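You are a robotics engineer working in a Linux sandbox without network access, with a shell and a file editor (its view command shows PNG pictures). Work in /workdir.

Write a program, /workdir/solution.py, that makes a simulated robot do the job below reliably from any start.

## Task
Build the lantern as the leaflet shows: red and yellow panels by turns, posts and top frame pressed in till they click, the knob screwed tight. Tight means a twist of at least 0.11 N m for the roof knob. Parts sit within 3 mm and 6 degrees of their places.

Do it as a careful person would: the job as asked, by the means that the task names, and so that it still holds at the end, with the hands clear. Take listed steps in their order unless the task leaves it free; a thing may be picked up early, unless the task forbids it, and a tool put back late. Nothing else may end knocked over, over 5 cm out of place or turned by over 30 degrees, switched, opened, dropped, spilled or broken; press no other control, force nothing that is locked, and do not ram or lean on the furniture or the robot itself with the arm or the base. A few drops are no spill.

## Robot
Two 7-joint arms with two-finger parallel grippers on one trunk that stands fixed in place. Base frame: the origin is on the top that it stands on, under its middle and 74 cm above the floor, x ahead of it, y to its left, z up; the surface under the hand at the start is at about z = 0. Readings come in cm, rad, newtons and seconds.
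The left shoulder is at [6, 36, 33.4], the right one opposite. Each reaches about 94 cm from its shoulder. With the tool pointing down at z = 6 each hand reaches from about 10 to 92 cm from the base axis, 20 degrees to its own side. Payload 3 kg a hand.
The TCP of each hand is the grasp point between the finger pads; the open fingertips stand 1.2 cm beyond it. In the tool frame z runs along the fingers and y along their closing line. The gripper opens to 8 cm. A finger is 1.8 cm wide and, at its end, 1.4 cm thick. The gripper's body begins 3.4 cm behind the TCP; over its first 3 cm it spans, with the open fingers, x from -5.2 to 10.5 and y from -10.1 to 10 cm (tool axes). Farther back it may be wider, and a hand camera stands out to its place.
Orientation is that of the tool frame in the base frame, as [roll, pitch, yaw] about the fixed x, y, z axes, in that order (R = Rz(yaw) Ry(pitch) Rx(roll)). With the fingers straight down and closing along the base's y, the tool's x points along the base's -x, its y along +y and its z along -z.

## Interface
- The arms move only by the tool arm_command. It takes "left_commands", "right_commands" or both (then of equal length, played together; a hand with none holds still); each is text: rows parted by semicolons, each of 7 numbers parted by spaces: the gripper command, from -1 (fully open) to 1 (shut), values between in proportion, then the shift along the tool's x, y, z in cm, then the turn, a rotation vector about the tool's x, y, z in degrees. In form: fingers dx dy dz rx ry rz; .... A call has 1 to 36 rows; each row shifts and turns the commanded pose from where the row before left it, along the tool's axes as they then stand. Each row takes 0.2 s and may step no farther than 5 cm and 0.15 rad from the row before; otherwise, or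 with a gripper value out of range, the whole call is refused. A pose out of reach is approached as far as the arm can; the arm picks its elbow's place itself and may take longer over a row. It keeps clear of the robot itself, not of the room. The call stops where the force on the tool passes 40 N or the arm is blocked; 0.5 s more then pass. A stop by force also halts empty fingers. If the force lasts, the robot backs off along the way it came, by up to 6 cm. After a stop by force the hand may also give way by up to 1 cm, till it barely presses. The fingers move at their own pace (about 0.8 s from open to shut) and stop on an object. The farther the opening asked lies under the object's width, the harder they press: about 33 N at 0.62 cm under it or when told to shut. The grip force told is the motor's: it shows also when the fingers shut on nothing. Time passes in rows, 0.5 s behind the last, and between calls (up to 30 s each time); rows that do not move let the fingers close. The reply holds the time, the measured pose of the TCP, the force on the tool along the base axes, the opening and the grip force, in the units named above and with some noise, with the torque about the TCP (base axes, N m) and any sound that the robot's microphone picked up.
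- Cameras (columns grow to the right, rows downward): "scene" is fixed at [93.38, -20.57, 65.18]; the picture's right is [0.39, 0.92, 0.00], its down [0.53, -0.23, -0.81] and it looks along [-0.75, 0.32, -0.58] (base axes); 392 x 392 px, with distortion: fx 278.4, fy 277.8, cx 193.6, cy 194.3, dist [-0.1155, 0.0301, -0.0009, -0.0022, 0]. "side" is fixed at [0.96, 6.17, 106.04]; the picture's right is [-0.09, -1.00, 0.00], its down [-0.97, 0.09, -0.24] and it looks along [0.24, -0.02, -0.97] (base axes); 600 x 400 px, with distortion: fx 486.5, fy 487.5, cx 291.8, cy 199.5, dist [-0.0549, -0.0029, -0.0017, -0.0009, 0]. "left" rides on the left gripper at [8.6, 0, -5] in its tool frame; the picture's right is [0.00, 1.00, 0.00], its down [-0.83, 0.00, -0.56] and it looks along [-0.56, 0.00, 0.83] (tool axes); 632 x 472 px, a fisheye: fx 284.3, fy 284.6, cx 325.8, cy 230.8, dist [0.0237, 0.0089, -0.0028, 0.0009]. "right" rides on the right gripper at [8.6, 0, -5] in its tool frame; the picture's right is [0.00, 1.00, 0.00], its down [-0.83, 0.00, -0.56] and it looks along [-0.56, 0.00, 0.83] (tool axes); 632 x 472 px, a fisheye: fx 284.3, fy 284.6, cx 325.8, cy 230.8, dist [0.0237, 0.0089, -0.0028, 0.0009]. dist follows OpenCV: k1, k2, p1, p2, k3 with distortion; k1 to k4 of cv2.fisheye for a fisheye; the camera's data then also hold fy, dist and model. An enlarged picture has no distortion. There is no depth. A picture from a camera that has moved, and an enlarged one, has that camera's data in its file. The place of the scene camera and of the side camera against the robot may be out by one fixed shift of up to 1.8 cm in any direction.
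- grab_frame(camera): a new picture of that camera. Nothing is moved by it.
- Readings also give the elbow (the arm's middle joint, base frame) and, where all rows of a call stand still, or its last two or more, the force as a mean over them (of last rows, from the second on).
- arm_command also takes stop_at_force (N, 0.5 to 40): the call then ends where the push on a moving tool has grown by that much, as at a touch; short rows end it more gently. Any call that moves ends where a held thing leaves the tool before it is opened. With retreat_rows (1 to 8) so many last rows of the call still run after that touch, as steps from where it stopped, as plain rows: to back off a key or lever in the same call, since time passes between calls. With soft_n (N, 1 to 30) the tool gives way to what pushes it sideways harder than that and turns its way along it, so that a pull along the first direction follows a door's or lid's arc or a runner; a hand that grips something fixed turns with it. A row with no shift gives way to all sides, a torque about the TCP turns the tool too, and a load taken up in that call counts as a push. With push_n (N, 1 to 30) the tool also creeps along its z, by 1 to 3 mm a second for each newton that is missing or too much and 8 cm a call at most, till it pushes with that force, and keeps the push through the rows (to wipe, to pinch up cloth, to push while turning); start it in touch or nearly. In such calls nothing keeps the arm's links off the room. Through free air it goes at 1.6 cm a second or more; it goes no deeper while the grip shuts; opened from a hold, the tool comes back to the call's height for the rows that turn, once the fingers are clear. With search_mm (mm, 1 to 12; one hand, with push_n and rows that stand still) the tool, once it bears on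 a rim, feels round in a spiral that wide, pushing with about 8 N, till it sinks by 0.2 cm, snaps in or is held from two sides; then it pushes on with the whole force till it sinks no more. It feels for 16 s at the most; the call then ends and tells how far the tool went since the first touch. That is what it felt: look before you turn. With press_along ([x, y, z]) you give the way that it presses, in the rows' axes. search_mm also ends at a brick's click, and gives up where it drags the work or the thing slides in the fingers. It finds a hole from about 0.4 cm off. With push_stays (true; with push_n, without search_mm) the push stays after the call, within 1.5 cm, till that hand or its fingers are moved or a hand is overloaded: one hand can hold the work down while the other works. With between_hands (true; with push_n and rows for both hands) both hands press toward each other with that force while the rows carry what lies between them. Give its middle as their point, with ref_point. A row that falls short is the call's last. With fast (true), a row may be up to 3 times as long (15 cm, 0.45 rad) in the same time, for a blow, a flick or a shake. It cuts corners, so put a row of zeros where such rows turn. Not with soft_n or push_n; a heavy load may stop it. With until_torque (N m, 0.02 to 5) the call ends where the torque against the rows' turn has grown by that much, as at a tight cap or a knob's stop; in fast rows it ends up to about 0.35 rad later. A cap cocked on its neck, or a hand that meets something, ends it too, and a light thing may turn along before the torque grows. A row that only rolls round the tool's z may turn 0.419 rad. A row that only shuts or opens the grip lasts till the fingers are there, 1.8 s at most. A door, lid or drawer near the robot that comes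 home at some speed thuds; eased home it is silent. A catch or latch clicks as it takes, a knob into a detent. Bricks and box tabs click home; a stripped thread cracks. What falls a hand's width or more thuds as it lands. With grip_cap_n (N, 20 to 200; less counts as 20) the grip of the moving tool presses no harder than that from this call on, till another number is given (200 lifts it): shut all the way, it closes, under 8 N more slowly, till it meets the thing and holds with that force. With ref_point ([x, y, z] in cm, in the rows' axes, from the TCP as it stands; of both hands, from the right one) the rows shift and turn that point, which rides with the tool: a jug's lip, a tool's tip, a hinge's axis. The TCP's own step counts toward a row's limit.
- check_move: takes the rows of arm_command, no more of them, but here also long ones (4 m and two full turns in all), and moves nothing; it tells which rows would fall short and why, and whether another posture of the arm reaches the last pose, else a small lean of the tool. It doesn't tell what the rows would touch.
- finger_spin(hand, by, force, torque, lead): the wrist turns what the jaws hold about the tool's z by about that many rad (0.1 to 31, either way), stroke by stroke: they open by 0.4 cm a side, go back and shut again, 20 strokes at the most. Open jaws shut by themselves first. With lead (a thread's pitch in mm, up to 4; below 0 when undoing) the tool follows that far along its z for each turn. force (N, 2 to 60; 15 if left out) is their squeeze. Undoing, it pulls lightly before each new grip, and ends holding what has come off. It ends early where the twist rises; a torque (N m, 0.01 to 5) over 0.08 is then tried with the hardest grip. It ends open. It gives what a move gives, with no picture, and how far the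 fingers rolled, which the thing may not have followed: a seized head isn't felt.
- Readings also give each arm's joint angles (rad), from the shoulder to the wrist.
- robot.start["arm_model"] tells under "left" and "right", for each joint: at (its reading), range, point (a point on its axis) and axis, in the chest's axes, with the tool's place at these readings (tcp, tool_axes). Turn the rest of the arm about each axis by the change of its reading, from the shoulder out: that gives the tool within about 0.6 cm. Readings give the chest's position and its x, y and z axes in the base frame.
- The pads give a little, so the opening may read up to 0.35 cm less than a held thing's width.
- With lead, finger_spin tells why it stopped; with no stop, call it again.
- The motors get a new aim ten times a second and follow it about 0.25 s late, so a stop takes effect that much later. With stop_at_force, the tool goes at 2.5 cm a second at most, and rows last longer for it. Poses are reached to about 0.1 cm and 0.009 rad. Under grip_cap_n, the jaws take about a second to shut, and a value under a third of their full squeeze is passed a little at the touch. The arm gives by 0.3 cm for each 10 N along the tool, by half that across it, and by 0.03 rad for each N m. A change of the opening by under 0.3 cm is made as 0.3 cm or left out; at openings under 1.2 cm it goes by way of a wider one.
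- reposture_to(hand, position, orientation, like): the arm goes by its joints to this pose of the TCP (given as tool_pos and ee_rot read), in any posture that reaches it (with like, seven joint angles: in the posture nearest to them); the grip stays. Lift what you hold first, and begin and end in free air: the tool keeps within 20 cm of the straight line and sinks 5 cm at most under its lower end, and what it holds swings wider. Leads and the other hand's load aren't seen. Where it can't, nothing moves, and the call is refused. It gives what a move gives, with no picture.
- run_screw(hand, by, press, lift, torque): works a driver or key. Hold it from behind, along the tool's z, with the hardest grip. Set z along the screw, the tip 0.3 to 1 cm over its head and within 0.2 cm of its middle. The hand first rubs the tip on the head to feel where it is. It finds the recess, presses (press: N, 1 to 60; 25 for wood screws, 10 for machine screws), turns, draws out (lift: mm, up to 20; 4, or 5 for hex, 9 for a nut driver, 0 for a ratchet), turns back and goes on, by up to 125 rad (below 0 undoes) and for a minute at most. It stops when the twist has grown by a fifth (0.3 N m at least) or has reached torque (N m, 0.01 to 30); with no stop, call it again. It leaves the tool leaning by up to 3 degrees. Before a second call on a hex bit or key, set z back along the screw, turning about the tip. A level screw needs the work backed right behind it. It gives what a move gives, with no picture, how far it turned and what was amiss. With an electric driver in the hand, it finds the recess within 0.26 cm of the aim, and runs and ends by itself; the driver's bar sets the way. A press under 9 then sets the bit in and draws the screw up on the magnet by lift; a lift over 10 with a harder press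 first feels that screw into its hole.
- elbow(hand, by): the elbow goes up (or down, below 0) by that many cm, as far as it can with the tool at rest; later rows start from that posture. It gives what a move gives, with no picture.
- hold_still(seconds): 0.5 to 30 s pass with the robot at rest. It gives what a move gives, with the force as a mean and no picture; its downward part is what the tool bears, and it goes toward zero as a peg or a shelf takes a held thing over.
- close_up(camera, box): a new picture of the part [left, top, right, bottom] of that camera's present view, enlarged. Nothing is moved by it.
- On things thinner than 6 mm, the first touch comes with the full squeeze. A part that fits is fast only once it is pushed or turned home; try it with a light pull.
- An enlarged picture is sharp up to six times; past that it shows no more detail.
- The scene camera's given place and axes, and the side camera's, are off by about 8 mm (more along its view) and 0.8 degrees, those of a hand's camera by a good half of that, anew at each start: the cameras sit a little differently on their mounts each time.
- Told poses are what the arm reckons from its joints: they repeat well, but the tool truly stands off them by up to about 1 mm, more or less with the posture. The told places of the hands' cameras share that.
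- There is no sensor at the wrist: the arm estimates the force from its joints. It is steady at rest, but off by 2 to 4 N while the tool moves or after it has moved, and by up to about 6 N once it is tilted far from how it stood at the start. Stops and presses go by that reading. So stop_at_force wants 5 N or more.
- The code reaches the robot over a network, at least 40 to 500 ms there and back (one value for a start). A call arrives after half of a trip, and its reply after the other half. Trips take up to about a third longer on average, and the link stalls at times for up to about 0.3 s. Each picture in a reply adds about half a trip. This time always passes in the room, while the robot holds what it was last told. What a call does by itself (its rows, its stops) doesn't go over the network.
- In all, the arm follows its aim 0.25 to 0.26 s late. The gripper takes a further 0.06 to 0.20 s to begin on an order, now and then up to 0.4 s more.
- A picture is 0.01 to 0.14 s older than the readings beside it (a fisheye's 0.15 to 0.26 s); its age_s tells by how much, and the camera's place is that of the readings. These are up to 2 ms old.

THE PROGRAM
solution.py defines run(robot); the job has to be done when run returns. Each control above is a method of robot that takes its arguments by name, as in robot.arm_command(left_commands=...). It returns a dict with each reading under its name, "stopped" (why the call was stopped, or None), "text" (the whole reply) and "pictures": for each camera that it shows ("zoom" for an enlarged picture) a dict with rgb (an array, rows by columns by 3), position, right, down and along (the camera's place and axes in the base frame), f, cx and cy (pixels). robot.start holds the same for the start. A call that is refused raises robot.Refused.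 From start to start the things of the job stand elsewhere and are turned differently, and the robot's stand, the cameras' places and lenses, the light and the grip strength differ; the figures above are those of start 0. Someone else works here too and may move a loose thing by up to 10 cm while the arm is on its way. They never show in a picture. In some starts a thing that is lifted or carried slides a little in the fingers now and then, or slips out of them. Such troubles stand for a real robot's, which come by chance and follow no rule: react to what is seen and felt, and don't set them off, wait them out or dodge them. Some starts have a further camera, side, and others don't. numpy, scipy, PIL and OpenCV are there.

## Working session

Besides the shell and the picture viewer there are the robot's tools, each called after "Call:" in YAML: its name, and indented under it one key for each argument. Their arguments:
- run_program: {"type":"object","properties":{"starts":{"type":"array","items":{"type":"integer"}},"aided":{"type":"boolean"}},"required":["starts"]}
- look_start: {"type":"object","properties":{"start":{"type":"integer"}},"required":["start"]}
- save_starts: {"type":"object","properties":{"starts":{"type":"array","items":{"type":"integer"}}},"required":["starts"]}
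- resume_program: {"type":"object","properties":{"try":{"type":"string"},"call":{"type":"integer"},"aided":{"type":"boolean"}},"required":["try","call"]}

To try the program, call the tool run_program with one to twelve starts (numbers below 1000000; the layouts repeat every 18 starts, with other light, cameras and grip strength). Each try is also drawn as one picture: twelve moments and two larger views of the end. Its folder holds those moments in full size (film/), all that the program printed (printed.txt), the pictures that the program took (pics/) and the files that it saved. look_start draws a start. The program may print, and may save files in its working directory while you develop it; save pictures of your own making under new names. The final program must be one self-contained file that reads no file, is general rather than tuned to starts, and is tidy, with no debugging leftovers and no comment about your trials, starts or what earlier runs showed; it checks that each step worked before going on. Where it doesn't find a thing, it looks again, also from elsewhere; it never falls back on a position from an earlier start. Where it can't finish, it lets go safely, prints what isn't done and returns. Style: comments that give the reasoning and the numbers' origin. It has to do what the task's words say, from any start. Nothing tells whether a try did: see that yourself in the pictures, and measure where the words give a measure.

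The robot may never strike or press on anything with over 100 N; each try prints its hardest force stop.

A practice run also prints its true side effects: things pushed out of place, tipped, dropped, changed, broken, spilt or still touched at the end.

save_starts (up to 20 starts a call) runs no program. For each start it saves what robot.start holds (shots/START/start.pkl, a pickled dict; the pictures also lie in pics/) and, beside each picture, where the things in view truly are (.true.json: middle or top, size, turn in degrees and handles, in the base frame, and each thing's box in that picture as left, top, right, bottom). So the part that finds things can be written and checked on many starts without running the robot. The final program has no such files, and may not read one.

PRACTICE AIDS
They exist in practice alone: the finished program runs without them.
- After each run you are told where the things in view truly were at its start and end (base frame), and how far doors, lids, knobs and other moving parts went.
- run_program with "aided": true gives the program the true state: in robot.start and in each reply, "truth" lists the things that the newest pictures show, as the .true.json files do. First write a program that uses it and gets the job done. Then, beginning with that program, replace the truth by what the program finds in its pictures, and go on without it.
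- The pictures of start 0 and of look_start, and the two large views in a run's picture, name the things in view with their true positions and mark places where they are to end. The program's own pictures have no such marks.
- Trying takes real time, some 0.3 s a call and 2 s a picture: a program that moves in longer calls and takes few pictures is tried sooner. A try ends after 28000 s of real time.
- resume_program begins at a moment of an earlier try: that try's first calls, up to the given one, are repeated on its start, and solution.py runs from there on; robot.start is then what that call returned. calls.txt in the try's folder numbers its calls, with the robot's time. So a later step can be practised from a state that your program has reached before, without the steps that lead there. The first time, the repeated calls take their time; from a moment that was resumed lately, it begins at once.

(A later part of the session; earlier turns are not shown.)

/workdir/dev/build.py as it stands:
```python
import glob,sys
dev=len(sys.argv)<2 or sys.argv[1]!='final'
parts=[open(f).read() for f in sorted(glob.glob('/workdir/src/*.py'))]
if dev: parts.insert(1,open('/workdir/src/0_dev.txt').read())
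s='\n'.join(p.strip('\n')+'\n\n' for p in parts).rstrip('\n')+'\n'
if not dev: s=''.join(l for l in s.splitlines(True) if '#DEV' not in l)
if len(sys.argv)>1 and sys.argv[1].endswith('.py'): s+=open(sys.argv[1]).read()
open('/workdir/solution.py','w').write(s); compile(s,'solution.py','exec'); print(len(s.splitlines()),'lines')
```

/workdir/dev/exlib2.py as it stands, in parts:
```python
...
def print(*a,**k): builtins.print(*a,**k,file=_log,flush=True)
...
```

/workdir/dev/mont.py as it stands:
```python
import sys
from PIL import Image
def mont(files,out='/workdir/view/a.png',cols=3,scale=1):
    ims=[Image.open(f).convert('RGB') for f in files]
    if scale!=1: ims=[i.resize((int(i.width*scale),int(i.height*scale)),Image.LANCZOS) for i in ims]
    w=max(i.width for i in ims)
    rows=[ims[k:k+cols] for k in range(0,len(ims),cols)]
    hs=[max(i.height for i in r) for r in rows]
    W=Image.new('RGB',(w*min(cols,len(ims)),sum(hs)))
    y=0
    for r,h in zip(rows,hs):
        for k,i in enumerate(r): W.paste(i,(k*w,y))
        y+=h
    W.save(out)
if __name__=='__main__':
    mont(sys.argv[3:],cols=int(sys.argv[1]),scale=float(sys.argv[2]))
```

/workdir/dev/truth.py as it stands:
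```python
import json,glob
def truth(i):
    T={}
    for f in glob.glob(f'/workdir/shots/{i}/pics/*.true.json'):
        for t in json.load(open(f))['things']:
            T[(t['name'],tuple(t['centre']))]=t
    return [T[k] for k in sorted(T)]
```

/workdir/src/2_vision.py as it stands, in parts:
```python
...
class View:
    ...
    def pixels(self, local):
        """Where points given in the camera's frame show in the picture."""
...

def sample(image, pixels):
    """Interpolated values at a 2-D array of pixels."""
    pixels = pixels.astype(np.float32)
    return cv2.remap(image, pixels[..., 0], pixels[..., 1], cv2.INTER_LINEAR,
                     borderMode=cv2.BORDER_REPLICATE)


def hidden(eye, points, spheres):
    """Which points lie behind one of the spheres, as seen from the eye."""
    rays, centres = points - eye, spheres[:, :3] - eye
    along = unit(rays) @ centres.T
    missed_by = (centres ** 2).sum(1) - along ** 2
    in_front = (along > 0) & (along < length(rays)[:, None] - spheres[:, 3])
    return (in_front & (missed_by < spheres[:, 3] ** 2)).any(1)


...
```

```bash
cd /workdir; python3 - <<'E'
p='src/2_vision.py'; s=open(p).read()
old=s[s.index("def sample(image"):s.index("def hidden(")]
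new='''def sample(image, pixels):
    """Interpolated values at a 2-D array of pixels. OpenCV takes at most 32767 rows at a time."""
    return np.concatenate([cv2.remap(image, part, None, cv2.INTER_LINEAR, borderMode=cv2.BORDER_REPLICATE)
                           for part in np.array_split(pixels.astype(np.float32), 1 + len(pixels) // 30000)])


'''
s=s.replace(old,new); open(p,'w').write(s)
E
cat runs/020_start16/log.txt | cut -c1-220; ls runs/020_start16 runs/020_start16/pics | head -60; python3 dev/build.py; python3 -c "
exec(open('dev/t1.py').read())
im=np.random.rand(100,100,3).astype(np.float32); print(sample(im,np.random.rand(40000,3,2)*99).shape, sample(im[...,0],np.random.rand(3,5,2)[:, ::2]*99).shape)"
```

```text
   3 travel right [ 32. -64.  38.] [ 0.04   0.04  -0.01   0.003  0.     0.   ] None
   4 travel left [38. 34. 36.] [ 0.05   0.05  -0.01   0.003  0.006 -0.003] None
   6 travel left [38. 29. 36.] [-0.01  -0.02  -0.01  -0.003  0.001  0.011] None
   9 travel left [34. 24. 36.] [ 0.03   0.03   0.01  -0.     0.005  0.005] None
  14 travel left [32. 64. 38.] [ 0.02   0.01  -0.14   0.004 -0.003  0.001] None
  16 travel right [ 38. -34.  36.] [ 0.08   0.02   0.     0.002 -0.002 -0.007] None
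  19 travel right [ 38. -29.  36.] [-0.07  -0.04  -0.04   0.005  0.001  0.001] None
  21 travel right [ 34. -24.  36.] [-0.02  -0.01   0.06  -0.     0.003 -0.008] None
  24 found tray (37.44 25.69 -0.00 T0.0 y1.9) 0.603
  24 found tray (38.75 -24.61 -0.00 T0.0 y-0.6) 0.542
  24 found leaflet (72.33 -0.42 0.00 T0.0 y1.8) 0.567
  24 found roof (42.06 -20.82 0.60 T0.0 y2.6) 0.63
  24 found base (38.88 -0.30 0.00 T0.0 y31.2) 0.765
  25 found top frame (42.38 21.76 0.60 T0.0 y32.4) 0.754
  26 travel right [40.875 -0.304 20.   ] [ 0.075  0.046 -0.04   0.    -0.005 -0.   ] None
  28   fit#1 base  (39.40 0.25 1.04 T0.0 y30.4) step [ 0.67 -0.14  0.64] [-0.   0.  -5.8] share 0.99 n207 dbt [0.02 0.01 0.04]
  28       truth lantern base err [0.4  0.25 1.04] tilt 0 yaw -90.0
  30 travel right [38.875 -0.304 14.   ] [-0.005 -0.034  0.    -0.002 -0.002  0.005] None
  32   fit#2 base  (39.17 -0.46 1.06 T0.1 y30.3) step [-0.07 -0.66  0.42] [-0.  -0.1 -3.1] share 1.00 n227 dbt [0.01 0.02 0.03]
  32       truth lantern base err [ 0.17 -0.46  1.06] tilt 0 yaw -90.0
  33 travel right [ 38.875 -22.304  34.   ] [ 0.075 -0.054  0.    -0.003  0.002  0.001] None
  35   fit#3 base  (39.15 -0.58 1.05 T0.3 y30.2) step [ 0.02  1.28 -1.29] [-0.2 -0.1  1.5] share 0.91 n185 dbt [0.02 0.09 0.1 ]
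  35       truth lantern base err [ 0.15 -0.58  1.05] tilt 0 yaw -90.0
  37 travel right [35.875 -0.304 17.   ] [ 0.005  0.016 -0.06  -0.004 -0.001 -0.002] None
  39   fit#4 base  (38.46 -0.28 1.07 T0.1 y30.3) step [-0.51 -0.12  0.4 ] [-0.1  0.  -0.8] share 0.99 n201 dbt [0.03 0.01 0.04]
  39       truth lantern base err [-0.54 -0.27  1.07] tilt 0 yaw -90.0
  40 mount right [ 0.239 -0.292  1.135 -0.003  0.     0.003  0.05   0.292 -0.02 ] 0.973 [0.03  0.019 0.019 0.001 0.001 0.003 0.008 0.008 0.003]
  41 travel right [ 32. -64.  38.] [ 0.05  -0.03  -0.06  -0.005  0.002  0.003] None
  44 travel left [40.926 -0.012 20.   ] [-0.224 -0.072  0.31  -0.008 -0.002 -0.002] None
  46   fit#5 base  (39.16 0.24 -0.05 T0.1 y30.4) step [0.39 0.03 0.13] [-0.   0.1  0. ] share 0.97 n200 dbt [0.03 0.02 0.05]
  46       truth lantern base err [ 0.16  0.24 -0.05] tilt 0 yaw -90.0
  48 travel left [38.926 -0.012 14.   ] [ 0.026  0.038 -0.03   0.002 -0.004 -0.001] None
  50   fit#6 base  (38.84 0.01 -0.04 T0.1 y30.4) step [0.29 0.77 0.53] [-0.1  0.  -2.5] share 0.94 n207 dbt [0.01 0.02 0.03]
  50       truth lantern base err [-0.16  0.01 -0.04] tilt 0 yaw -90.0
  51 travel left [38.926 21.988 34.   ] [ 0.106 -0.082  0.1    0.005  0.004 -0.005] None
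  53   fit#7 base  (38.93 0.12 0.15 T0.2 y30.4) step [-0.08 -1.53 -1.79] [0.1 0.  0.9] share 0.85 n173 dbt [0.02 0.1  0.11]
  53       truth lantern base err [-0.07  0.12  0.15] tilt 0 yaw -90.0
  54 travel left [35.926 -0.012 17.   ] [ 0.086  0.048 -0.02  -0.001  0.003 -0.001] None
  56   fit#8 base  (39.10 -0.34 -0.04 T0.1 y30.4) step [-0.08  0.01 -0.13] [-0.  -0.1 -2. ] share 0.94 n191 dbt [0.03 0.02 0.05]
  56       truth lantern base err [ 0.1  -0.34 -0.04] tilt 0 yaw -90.0
  56 mount left [ 0.342  0.086 -0.002  0.001 -0.003  0.003  0.209 -0.035  0.001] 0.946 [0.033 0.021 0.022 0.001 0.001 0.003 0.009 0.009 0.003]
  56 found tray (37.46 25.55 0.00 T0.0 y1.6) 0.64
  56 found tray (38.53 -24.70 0.00 T0.0 y-1.1) 0.683
  57 found leaflet (72.14 -0.57 0.00 T0.0 y1.4) 0.633
  57 found roof (42.15 -20.83 0.60 T0.0 y6.0) 0.649
  57 found base (38.81 0.11 0.00 T0.0 y32.2) 0.898
  57 found top frame (42.47 21.06 0.60 T0.0 y31.7) 0.889
  58 found candle holder (25.43 -2.76 0.00 T0.0 y3.2) 0.877
  64 found knob (25.82 -25.28 1.88 t90.0 h-104 y76) 0.677
runs/020_start16:
calls.txt
film
film.png
fit001.jpg
fit001.pkl
fit002.jpg
fit002.pkl
fit003.jpg
fit003.pkl
fit004.jpg
fit004.pkl
fit005.jpg
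fit005.pkl
fit006.jpg
fit006.pkl
fit007.jpg
fit007.pkl
fit008.jpg
fit008.pkl
log.txt
pics
printed.txt
solution.py

runs/020_start16/pics:
000_left.json
000_left.png
000_right.json
000_right.png
000_scene.json
000_scene.png
000_side.json
000_side.png
007_left.json
007_left.png
011_left.json
011_left.png
015_left.json
015_left.png
020_right.json
020_right.png
024_right.json
024_right.png
028_right.json
028_right.png
031_zoom.json
031_zoom.png
036_zoom.json
036_zoom.png
039_zoom.json
039_zoom.png
043_zoom.json
043_zoom.png
049_zoom.json
049_zoom.png
053_zoom.json
053_zoom.png
057_zoom.json
057_zoom.png
1751 lines
(40000, 3, 3) (3, 3)
```

Call:
run_program:
  starts: [16]
  aided: true

```text
start 16: the program ran to its end; ended at 235 s after 153 calls; force stops 0; side effects: ln candle is still touched; picture: runs/021_start16/film.png
truly, at the start (base frame, cm): lantern base middle [39.0, 0.0, 1.2], turned -90.0 degrees; candle holder middle [25.4, -2.7, 1.4], turned -48.0 degrees; battery candle middle [14.7, 24.1, 3.5], turned 100.0 degrees; fish panel middle [26.7, 35.2, 6.1], turned -88.0 degrees; blossom panel middle [35.3, 35.5, 6.1], turned -88.0 degrees; fish panel middle [30.9, 35.3, 6.1], turned -88.0 degrees; blossom panel middle [39.5, 35.6, 6.1], turned -88.0 degrees; fish panel middle [43.7, 35.7, 6.1], turned -88.0 degrees; blossom panel middle [47.7, 35.8, 6.1], turned -88.0 degrees; lantern roof middle [42.0, -21.1, 2.9], turned -91.0 degrees; lantern post middle [27.8, -35.2, 6.7], turned -91.0 degrees; lantern post middle [32.0, -35.2, 6.7], turned -91.0 degrees; lantern post middle [36.2, -35.3, 6.7], turned -91.0 degrees; lantern post middle [40.4, -35.4, 6.7], turned -91.0 degrees; lantern post middle [44.6, -35.5, 6.7], turned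 -91.0 degrees; lantern post middle [48.8, -35.5, 6.7], turned -91.0 degrees
truly, at the end (base frame, cm): lantern base middle [39.0, 0.0, 1.2], turned -90.0 degrees; candle holder middle [39.1, 0.0, 2.6], turned 83.0 degrees; battery candle middle [14.7, 24.1, 23.8], turned 100.0 degrees; fish panel middle [26.7, 35.2, 6.1], turned -88.0 degrees; blossom panel middle [35.3, 35.5, 6.1], turned -88.0 degrees; fish panel middle [30.9, 35.3, 6.1], turned -88.0 degrees; blossom panel middle [39.5, 35.6, 6.1], turned -88.0 degrees; fish panel middle [43.7, 35.7, 6.1], turned -88.0 degrees; blossom panel middle [47.7, 35.8, 6.1], turned -88.0 degrees; lantern roof middle [42.0, -21.1, 2.9], turned -91.0 degrees; lantern post middle [27.8, -35.2, 6.7], turned -91.0 degrees; lantern post middle [32.0, -35.2, 6.7], turned -91.0 degrees; lantern post middle [36.2, -35.3, 6.7], turned -91.0 degrees; lantern post middle [40.4, -35.4, 6.7], turned -91.0 degrees; lantern post middle [44.6, -35.5, 6.7], turned -91.0 degrees; lantern post middle [48.8, -35.5, 6.7], turned -91.0 degrees
the right arm didn't get through; trying again
Not finished: the right arm didn't get through.
```

```bash
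cd /workdir; sed -n '/found knob/,$p' runs/021_start16/log.txt | cut -c1-250; tail -22 runs/021_start16/calls.txt | cut -c1-200
```

```text
  70 found knob (25.87 -25.24 1.88 t90.0 h-102 y78) 0.668
  71 found candle (14.70 24.12 0.00 T0.0 y9.3) 0.724
  71 ===== candle holder (25.46 -2.70 0.00 T0.0 y8.0) 86.6
  77 travel left [27.408 -1.503 14.392] [ 0.008  0.027  0.032 -0.001  0.004  0.002] None
  78 inspect candle holder (25.68 -2.81 2.80 t0.0 h-180 y0) 0.909
  82 travel left [23.734 -4.007 14.393] [-0.006 -0.057 -0.037 -0.    -0.003  0.004] None
  84 inspect candle holder (25.64 -2.78 0.00 T0.0 y5.1) 0.952
  86   fit#9 candle holder  (25.53 -2.75 -0.00 T0.2 y1.1) step [-0.2  -0.05 -0.  ] [0.2 0.1 0. ] share 0.67 n102 dbt [0.01 0.01 0.02]
  86       truth candle holder err [ 0.13 -0.06 -0.  ] tilt 0 yaw -48.0
  86   fit#10 candle holder  (25.55 -2.73 -0.00 T1.2 y-2.4) step [-0.14 -0.27 -0.86] [-12.3   6.1  -0.1] share 0.67 n102 dbt [0.02 0.01 0.02]
  86       truth candle holder err [ 0.13 -0.05 -0.  ] tilt 0 yaw -48.0
  91  pick? 1.6 left (25.54 -2.76 3.10 t0.2 h-59 y1) True every row is in reach
  91 WAY 1.6 left (25.54 -2.76 3.10 t0.2 h-59 y1) -> (39.11 -0.05 4.30 t0.0 h-45 y135) True 4.5
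  93 travel left [25.537 -2.761 10.097] [ 0.037 -0.101  0.057 -0.003 -0.     0.001] None
  95   fit#11 candle holder  (25.57 -2.70 -0.02 T0.0 y1.1) step [ 0.04  0.05 -0.01] [-0.1 -0.1  0. ] share 0.79 n59 dbt [0.02 0.01 0.03]
  95       truth candle holder err [ 0.17 -0.   -0.02] tilt 0 yaw -48.0
  97 gripped candle holder 4.42 [ 0.032 -0.     0.006]
 104 travel left [39.092 -0.024  7.306] [ 0.002  0.076 -0.064  0.     0.003 -0.005] None
 106   fit#12 candle holder hold (39.12 -0.12 4.24 T0.8 y135.4) step [-0.    0.03  0.01] [-0.   0.8  0. ] share 0.65 n49 dbt [0.03 0.01 0.02]
 106       truth candle holder err [ 0.    0.09 -0.06] tilt 0 yaw 83.0
 106   fit#13 candle holder hold (39.14 -0.15 4.27 T1.8 y135.2) step [-0.02  0.04 -0.02] [-0.1  1.8  0.2] share 0.83 n62 dbt [0.02 0.01 0.02]
 106       truth candle holder err [ 0.01  0.08 -0.03] tilt 0 yaw 83.0
 108   fit#14 lantern  (39.12 -0.03 0.04 T0.0 y30.0) step [0.   0.02 0.04] [ 0.  0. -0.] share 0.94 n148 dbt [0.02 0.02 0.02]
 109  settled [-0.022  0.001 -0.023 -0.001 -0.001  0.005]
 110    ! 73 arm_command ['stopped in row 1 (left hand): the force on the tool changed by as much as was asked; the commanded pose now li']
 110  touch 0.923 [-0.5  0.4  2.4]
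 112   fit#15 candle holder hold (39.16 -0.07 4.23 T0.8 y135.3) step [-0.01  0.    0.01] [-0.1  0.9  0. ] share 0.64 n48 dbt [0.03 0.01 0.02]
 112       truth candle holder err [-0.05  0.04  0.03] tilt 0 yaw 83.0
 112   fit#16 candle holder hold (39.18 -0.09 4.25 T2.1 y135.1) step [-0.04  0.   -0.02] [-0.   2.1  0.2] share 0.84 n63 dbt [0.02 0.01 0.02]
 112       truth candle holder err [-0.05  0.04  0.05] tilt 0 yaw 83.0
 113   fit#17 lantern  (39.09 -0.03 0.04 T0.1 y30.0) step [-0.03  0.    0.  ] [ 0. -0. -0.] share 0.96 n158 dbt [0.02 0.02 0.02]
 116  settled [ 0.039 -0.027 -0.019  0.002  0.    -0.001]
 117    ! 83 arm_command ['stopped in row 1 (left hand): the force on the tool changed by as much as was asked; the commanded pose now li']
 117  touch 0.969 [-0.5  0.4  0.1]
 120   fit#18 candle holder hold (39.07 -0.02 4.16 T1.3 y134.9) step [0.   0.01 0.05] [-0.1  1.3  0.1] share 0.68 n51 dbt [0.03 0.01 0.02]
 120       truth candle holder err [ 0.05  0.11 -0.04] tilt 1 yaw 83.0
 120   fit#19 candle holder hold (39.10 -0.03 4.19 T2.7 y134.2) step [-0.04 -0.    0.03] [-0.1  2.7  0.9] share 0.77 n58 dbt [0.02 0.01 0.02]
 120       truth candle holder err [ 0.06  0.12 -0.01] tilt 1 yaw 83.0
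 121   fit#20 lantern  (39.11 -0.03 0.05 T0.1 y30.0) step [0.02 0.   0.  ] [ 0.  0. -0.] share 0.99 n163 dbt [0.02 0.02 0.02]
 124  settled [-0.043 -0.017  0.036 -0.     0.002 -0.005]
 125    ! 93 arm_command ['stopped in row 1 (left hand): the force on the tool changed by as much as was asked; the commanded pose now li']
 125  touch 0.904 [ 0.7 -0.3 -0.9]
 127   fit#21 candle holder hold (39.17 0.01 4.27 T0.5 y134.6) step [-0.01  0.03 -0.04] [-0.  -0.2  0.1] share 0.83 n62 dbt [0.02 0.01 0.02]
 127       truth candle holder err [-0.02  0.01  0.07] tilt 2 yaw 83.0
 129   fit#22 lantern  (39.11 -0.05 0.06 T0.1 y30.0) step [-0.   -0.02  0.02] [0. 0. 0.] share 0.96 n159 dbt [0.02 0.02 0.02]
 131  settled [ 0.109 -0.037 -0.08   0.002  0.002  0.004]
 132    ! 103 arm_command ['stopped in row 1 (left hand): the force on the tool changed by as much as was asked; the commanded pose now li']
 132  touch -0.07 [1.4 1.9 1.9]
 136   fit#23 candle holder  (39.03 0.04 1.82 T0.4 y135.0) step [-0.08  0.09  0.56] [-0.5 -0.1  0. ] share 0.14 n11 dbt [0.05 0.05 0.13]
 136       truth candle holder err [-0.07  0.05  0.62] tilt 0 yaw 83.0
 136 ===== candle (14.70 24.12 0.00 T0.0 y9.3) 175.0
 140 travel left [25.158 18.151 13.067] [ 0.198  0.061 -0.083 -0.005 -0.004 -0.006] None
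 141 inspect candle (14.98 23.94 0.00 T0.0 y3.3) 0.909
 146 travel left [32. 64. 38.] [-0.13   0.18  -0.13  -0.005 -0.     0.002] None
 153 travel right [15.037 17.314 17.205] [-0.173 -0.036  0.065  0.003 -0.001  0.005] None
 155 inspect candle (14.60 24.17 0.00 T0.0 y7.3) 0.952
 157   fit#24 candle  (14.83 24.07 -0.02 T0.3 y5.6) step [ 0.25 -0.17 -0.02] [-0.3 -0.2 -0.1] share 0.64 n75 dbt [0.02 0.02 0.05]
 157       truth battery candle err [ 0.11 -0.02 -0.03] tilt 0 yaw 100.0
 157   fit#25 candle  (14.91 24.02 0.16 T3.4 y5.2) step [-0.09  0.03  0.06] [ 1.  -0.7  0.1] share 0.75 n115 dbt [0.01 0.01 0.04]
 157       truth battery candle err [0.03 0.03 0.16] tilt 0 yaw 100.0
 159  pick? 3.5 right (14.66 24.16 4.85 t27.0 h-58 y125) False right hand would fall short: row 7 (row 7: the arm would meet the other arm; short by 1.1 cm and 0.0 rad; another posture of the arm reaches the last pose)
 160  pick? 3.6 right (14.66 24.16 4.85 t17.0 h-60 y125) False right hand would fall short: row 7, 8 (row 7: the arm would meet the other arm; short by 1.9 cm and 0.0 rad; another posture of the arm reaches the last pose)
 160  pick? 3.7 right (14.66 24.16 4.85 t26.7 h-41 y140) False right hand would fall short: row 7 (row 7: the arm would meet the other arm; short by 0.9 cm and 0.0 rad; another posture of the arm reaches the last pose)
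 161  pick? 3.7 right (14.66 24.16 4.85 t27.5 h-74 y110) False right hand would fall short: row 7 (row 7: the arm would meet the other arm; short by 1.0 cm and 0.0 rad; another posture of the arm reaches the last pose)
 161  pick? 3.8 right (14.69 24.15 4.36 t17.0 h-60 y125) False right hand would fall short: row 7, 8 (row 7: the arm would meet the other arm; short by 1.9 cm and 0.0 rad; another posture of the arm reaches the last pose)
 162  pick? 3.8 right (14.66 24.16 4.85 t26.6 h-24 y155) False right hand would fall short: row 6 (row 6: the arm would meet the other arm; short by 0.6 cm and 0.0 rad; another posture of the arm reaches the last pose)
 162  pick? 3.9 right (14.69 24.15 4.36 t27.0 h-58 y125) False right hand would fall short: row 7 (row 7: the arm would meet the other arm; short by 1.0 cm and 0.0 rad; another posture of the arm reaches the last pose)
 163  pick? 3.9 right (14.66 24.16 4.85 t16.7 h-42 y140) False right hand would fall short: row 7, 8 (row 7: the arm would meet the other arm; short by 1.9 cm and 0.0 rad; another posture of the arm reaches the last pose)
 163  pick? 4.0 right (14.69 24.15 4.36 t26.7 h-41 y140) False right hand would fall short: row 7 (row 7: the arm would meet the other arm; short by 0.9 cm and 0.0 rad; another posture of the arm reaches the last pose)
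 164  pick? 4.0 right (14.69 24.15 4.36 t27.5 h-74 y110) False right hand would fall short: row 7 (row 7: the arm would meet the other arm; short by 1.0 cm and 0.0 rad; another posture of the arm reaches the last pose)
 164  pick? 4.0 right (14.69 24.15 4.36 t16.7 h-42 y140) False right hand would fall short: row 7, 8 (row 7: the arm would meet the other arm; short by 1.7 cm and 0.0 rad; another posture of the arm reaches the last pose)
 165  pick? 4.1 right (14.69 24.15 4.36 t26.6 h-24 y155) False right hand would fall short: row 6 (row 6: the arm would meet the other arm; short by 0.6 cm and 0.0 rad; another posture of the arm reaches the last pose)
 165  pick? 4.1 right (14.66 24.16 4.85 t17.6 h-77 y110) False right hand would fall short: row 7, 8 (row 7: the arm would meet the other arm; short by 1.7 cm and 0.0 rad; another posture of the arm reaches the last pose)
 166  pick? 4.2 right (14.69 24.15 4.36 t17.6 h-77 y110) False right hand would fall short: row 7, 8 (row 7: the arm would meet the other arm; short by 1.7 cm and 0.0 rad; another posture of the arm reaches the last pose)
 166  pick? 4.2 right (14.66 24.16 4.85 t16.6 h-24 y155) False right hand would fall short: row 6, 7 (row 6: the arm would meet the other arm; short by 1.6 cm and 0.0 rad; another posture of the arm reaches the last pose)
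 166  pick? 4.3 right (14.66 24.16 4.85 t37.0 h-57 y125) True every row is in reach
 167 WAY 4.3 right (14.66 24.16 4.85 t37.0 h-57 y125) -> (39.11 -0.06 6.26 t40.0 h15 y-165) True 3.6
 171 travel right [14.663 24.16  11.855] [-0.037  0.02  -0.035  0.002  0.002 -0.006] None
 173   fit#26 candle  (14.66 24.16 0.16 T3.4 y5.1) step [-0.25  0.13 -0.  ] [-0.1  0.1 -0.2] share 0.56 n42 dbt [0.03 0.03 0.03]
 173       truth battery candle err [-0.22  0.17  0.16] tilt 0 yaw 100.0
 177 gripped candle 3.49 [-0.009  0.    -0.026]
 178    ! 153 arm_command ['right hand out of reach, approached as far as the arm can: row 5 (row 5: the arm would meet the other arm; sho']
 178 travel right [39.1   -0.061 10.74 ] [ 24.63  -24.431 -14.4    -0.004   0.062   1.225] None
 178 SETBACK the right arm didn't get through
132 209.7 s check_move
133 209.8 s check_move
134 209.9 s check_move
135 210.1 s check_move
136 210.3 s check_move
137 210.4 s check_move
138 210.6 s check_move
139 210.8 s check_move
140 210.9 s check_move
141 220.8 s arm_command
142 221.9 s hold_still
143 222.0 s close_up
144 224.0 s arm_command
145 224.8 s arm_command
146 225.6 s arm_command
147 228.0 s arm_command
148 228.8 s arm_command
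149 229.6 s arm_command
150 230.4 s arm_command
151 231.4 s arm_command
152 232.9 s arm_command
153 234.6 s arm_command
```

View /workdir/runs/021_start16/film.png

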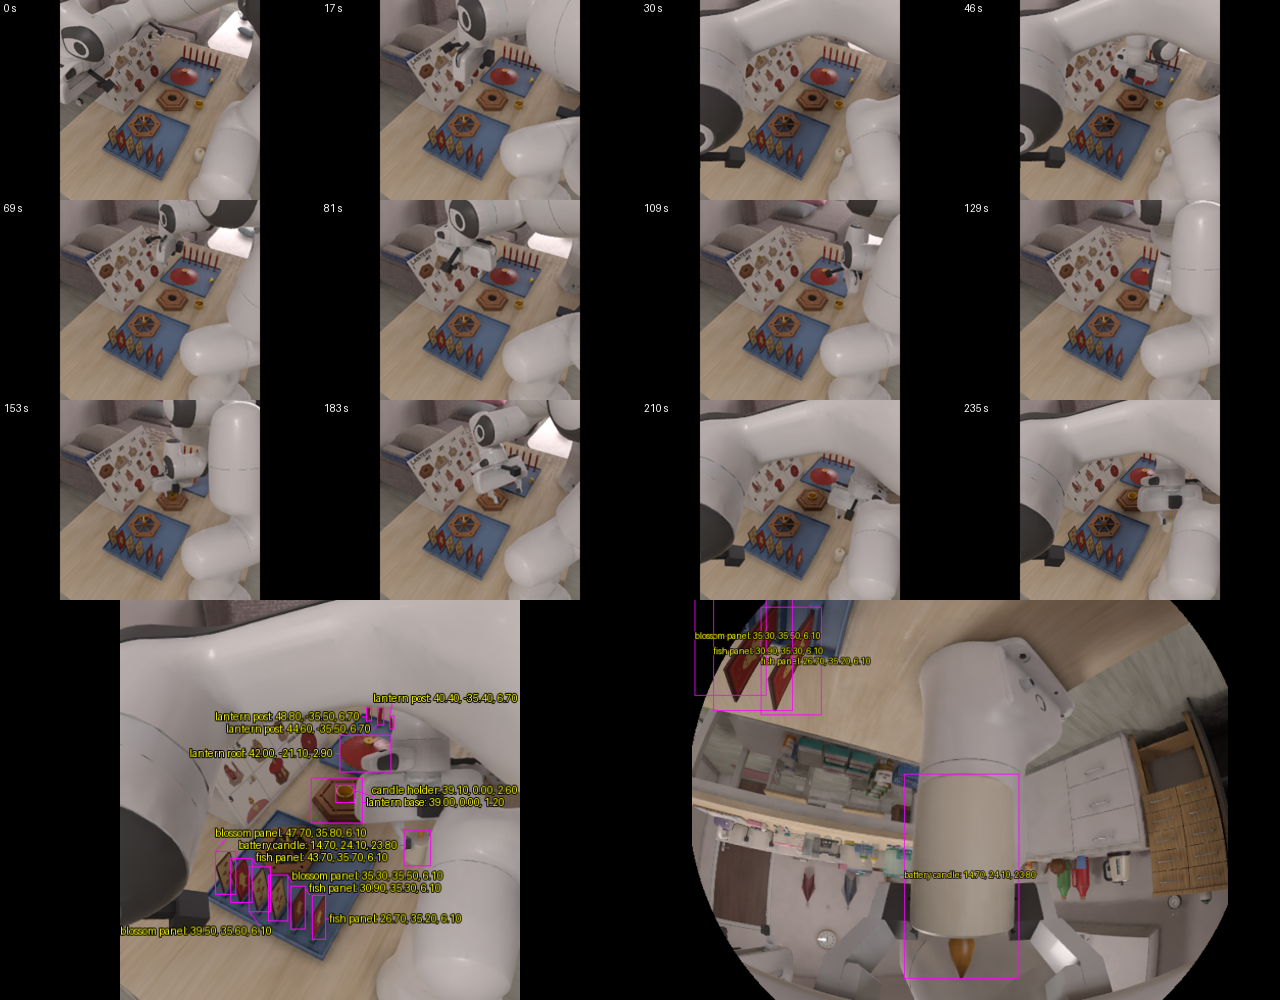

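```bash
cd /workdir; R=runs/021_start16; python3 dev/mont.py 3 0.9 $R/fit011.jpg $R/fit012.jpg $R/fit013.jpg $R/fit014.jpg $R/fit023.jpg $R/fit026.jpg; python3 -c "
import cv2;print(cv2.imread('view/a.png').shape)"
```

```text
(1136, 1704, 3)
```

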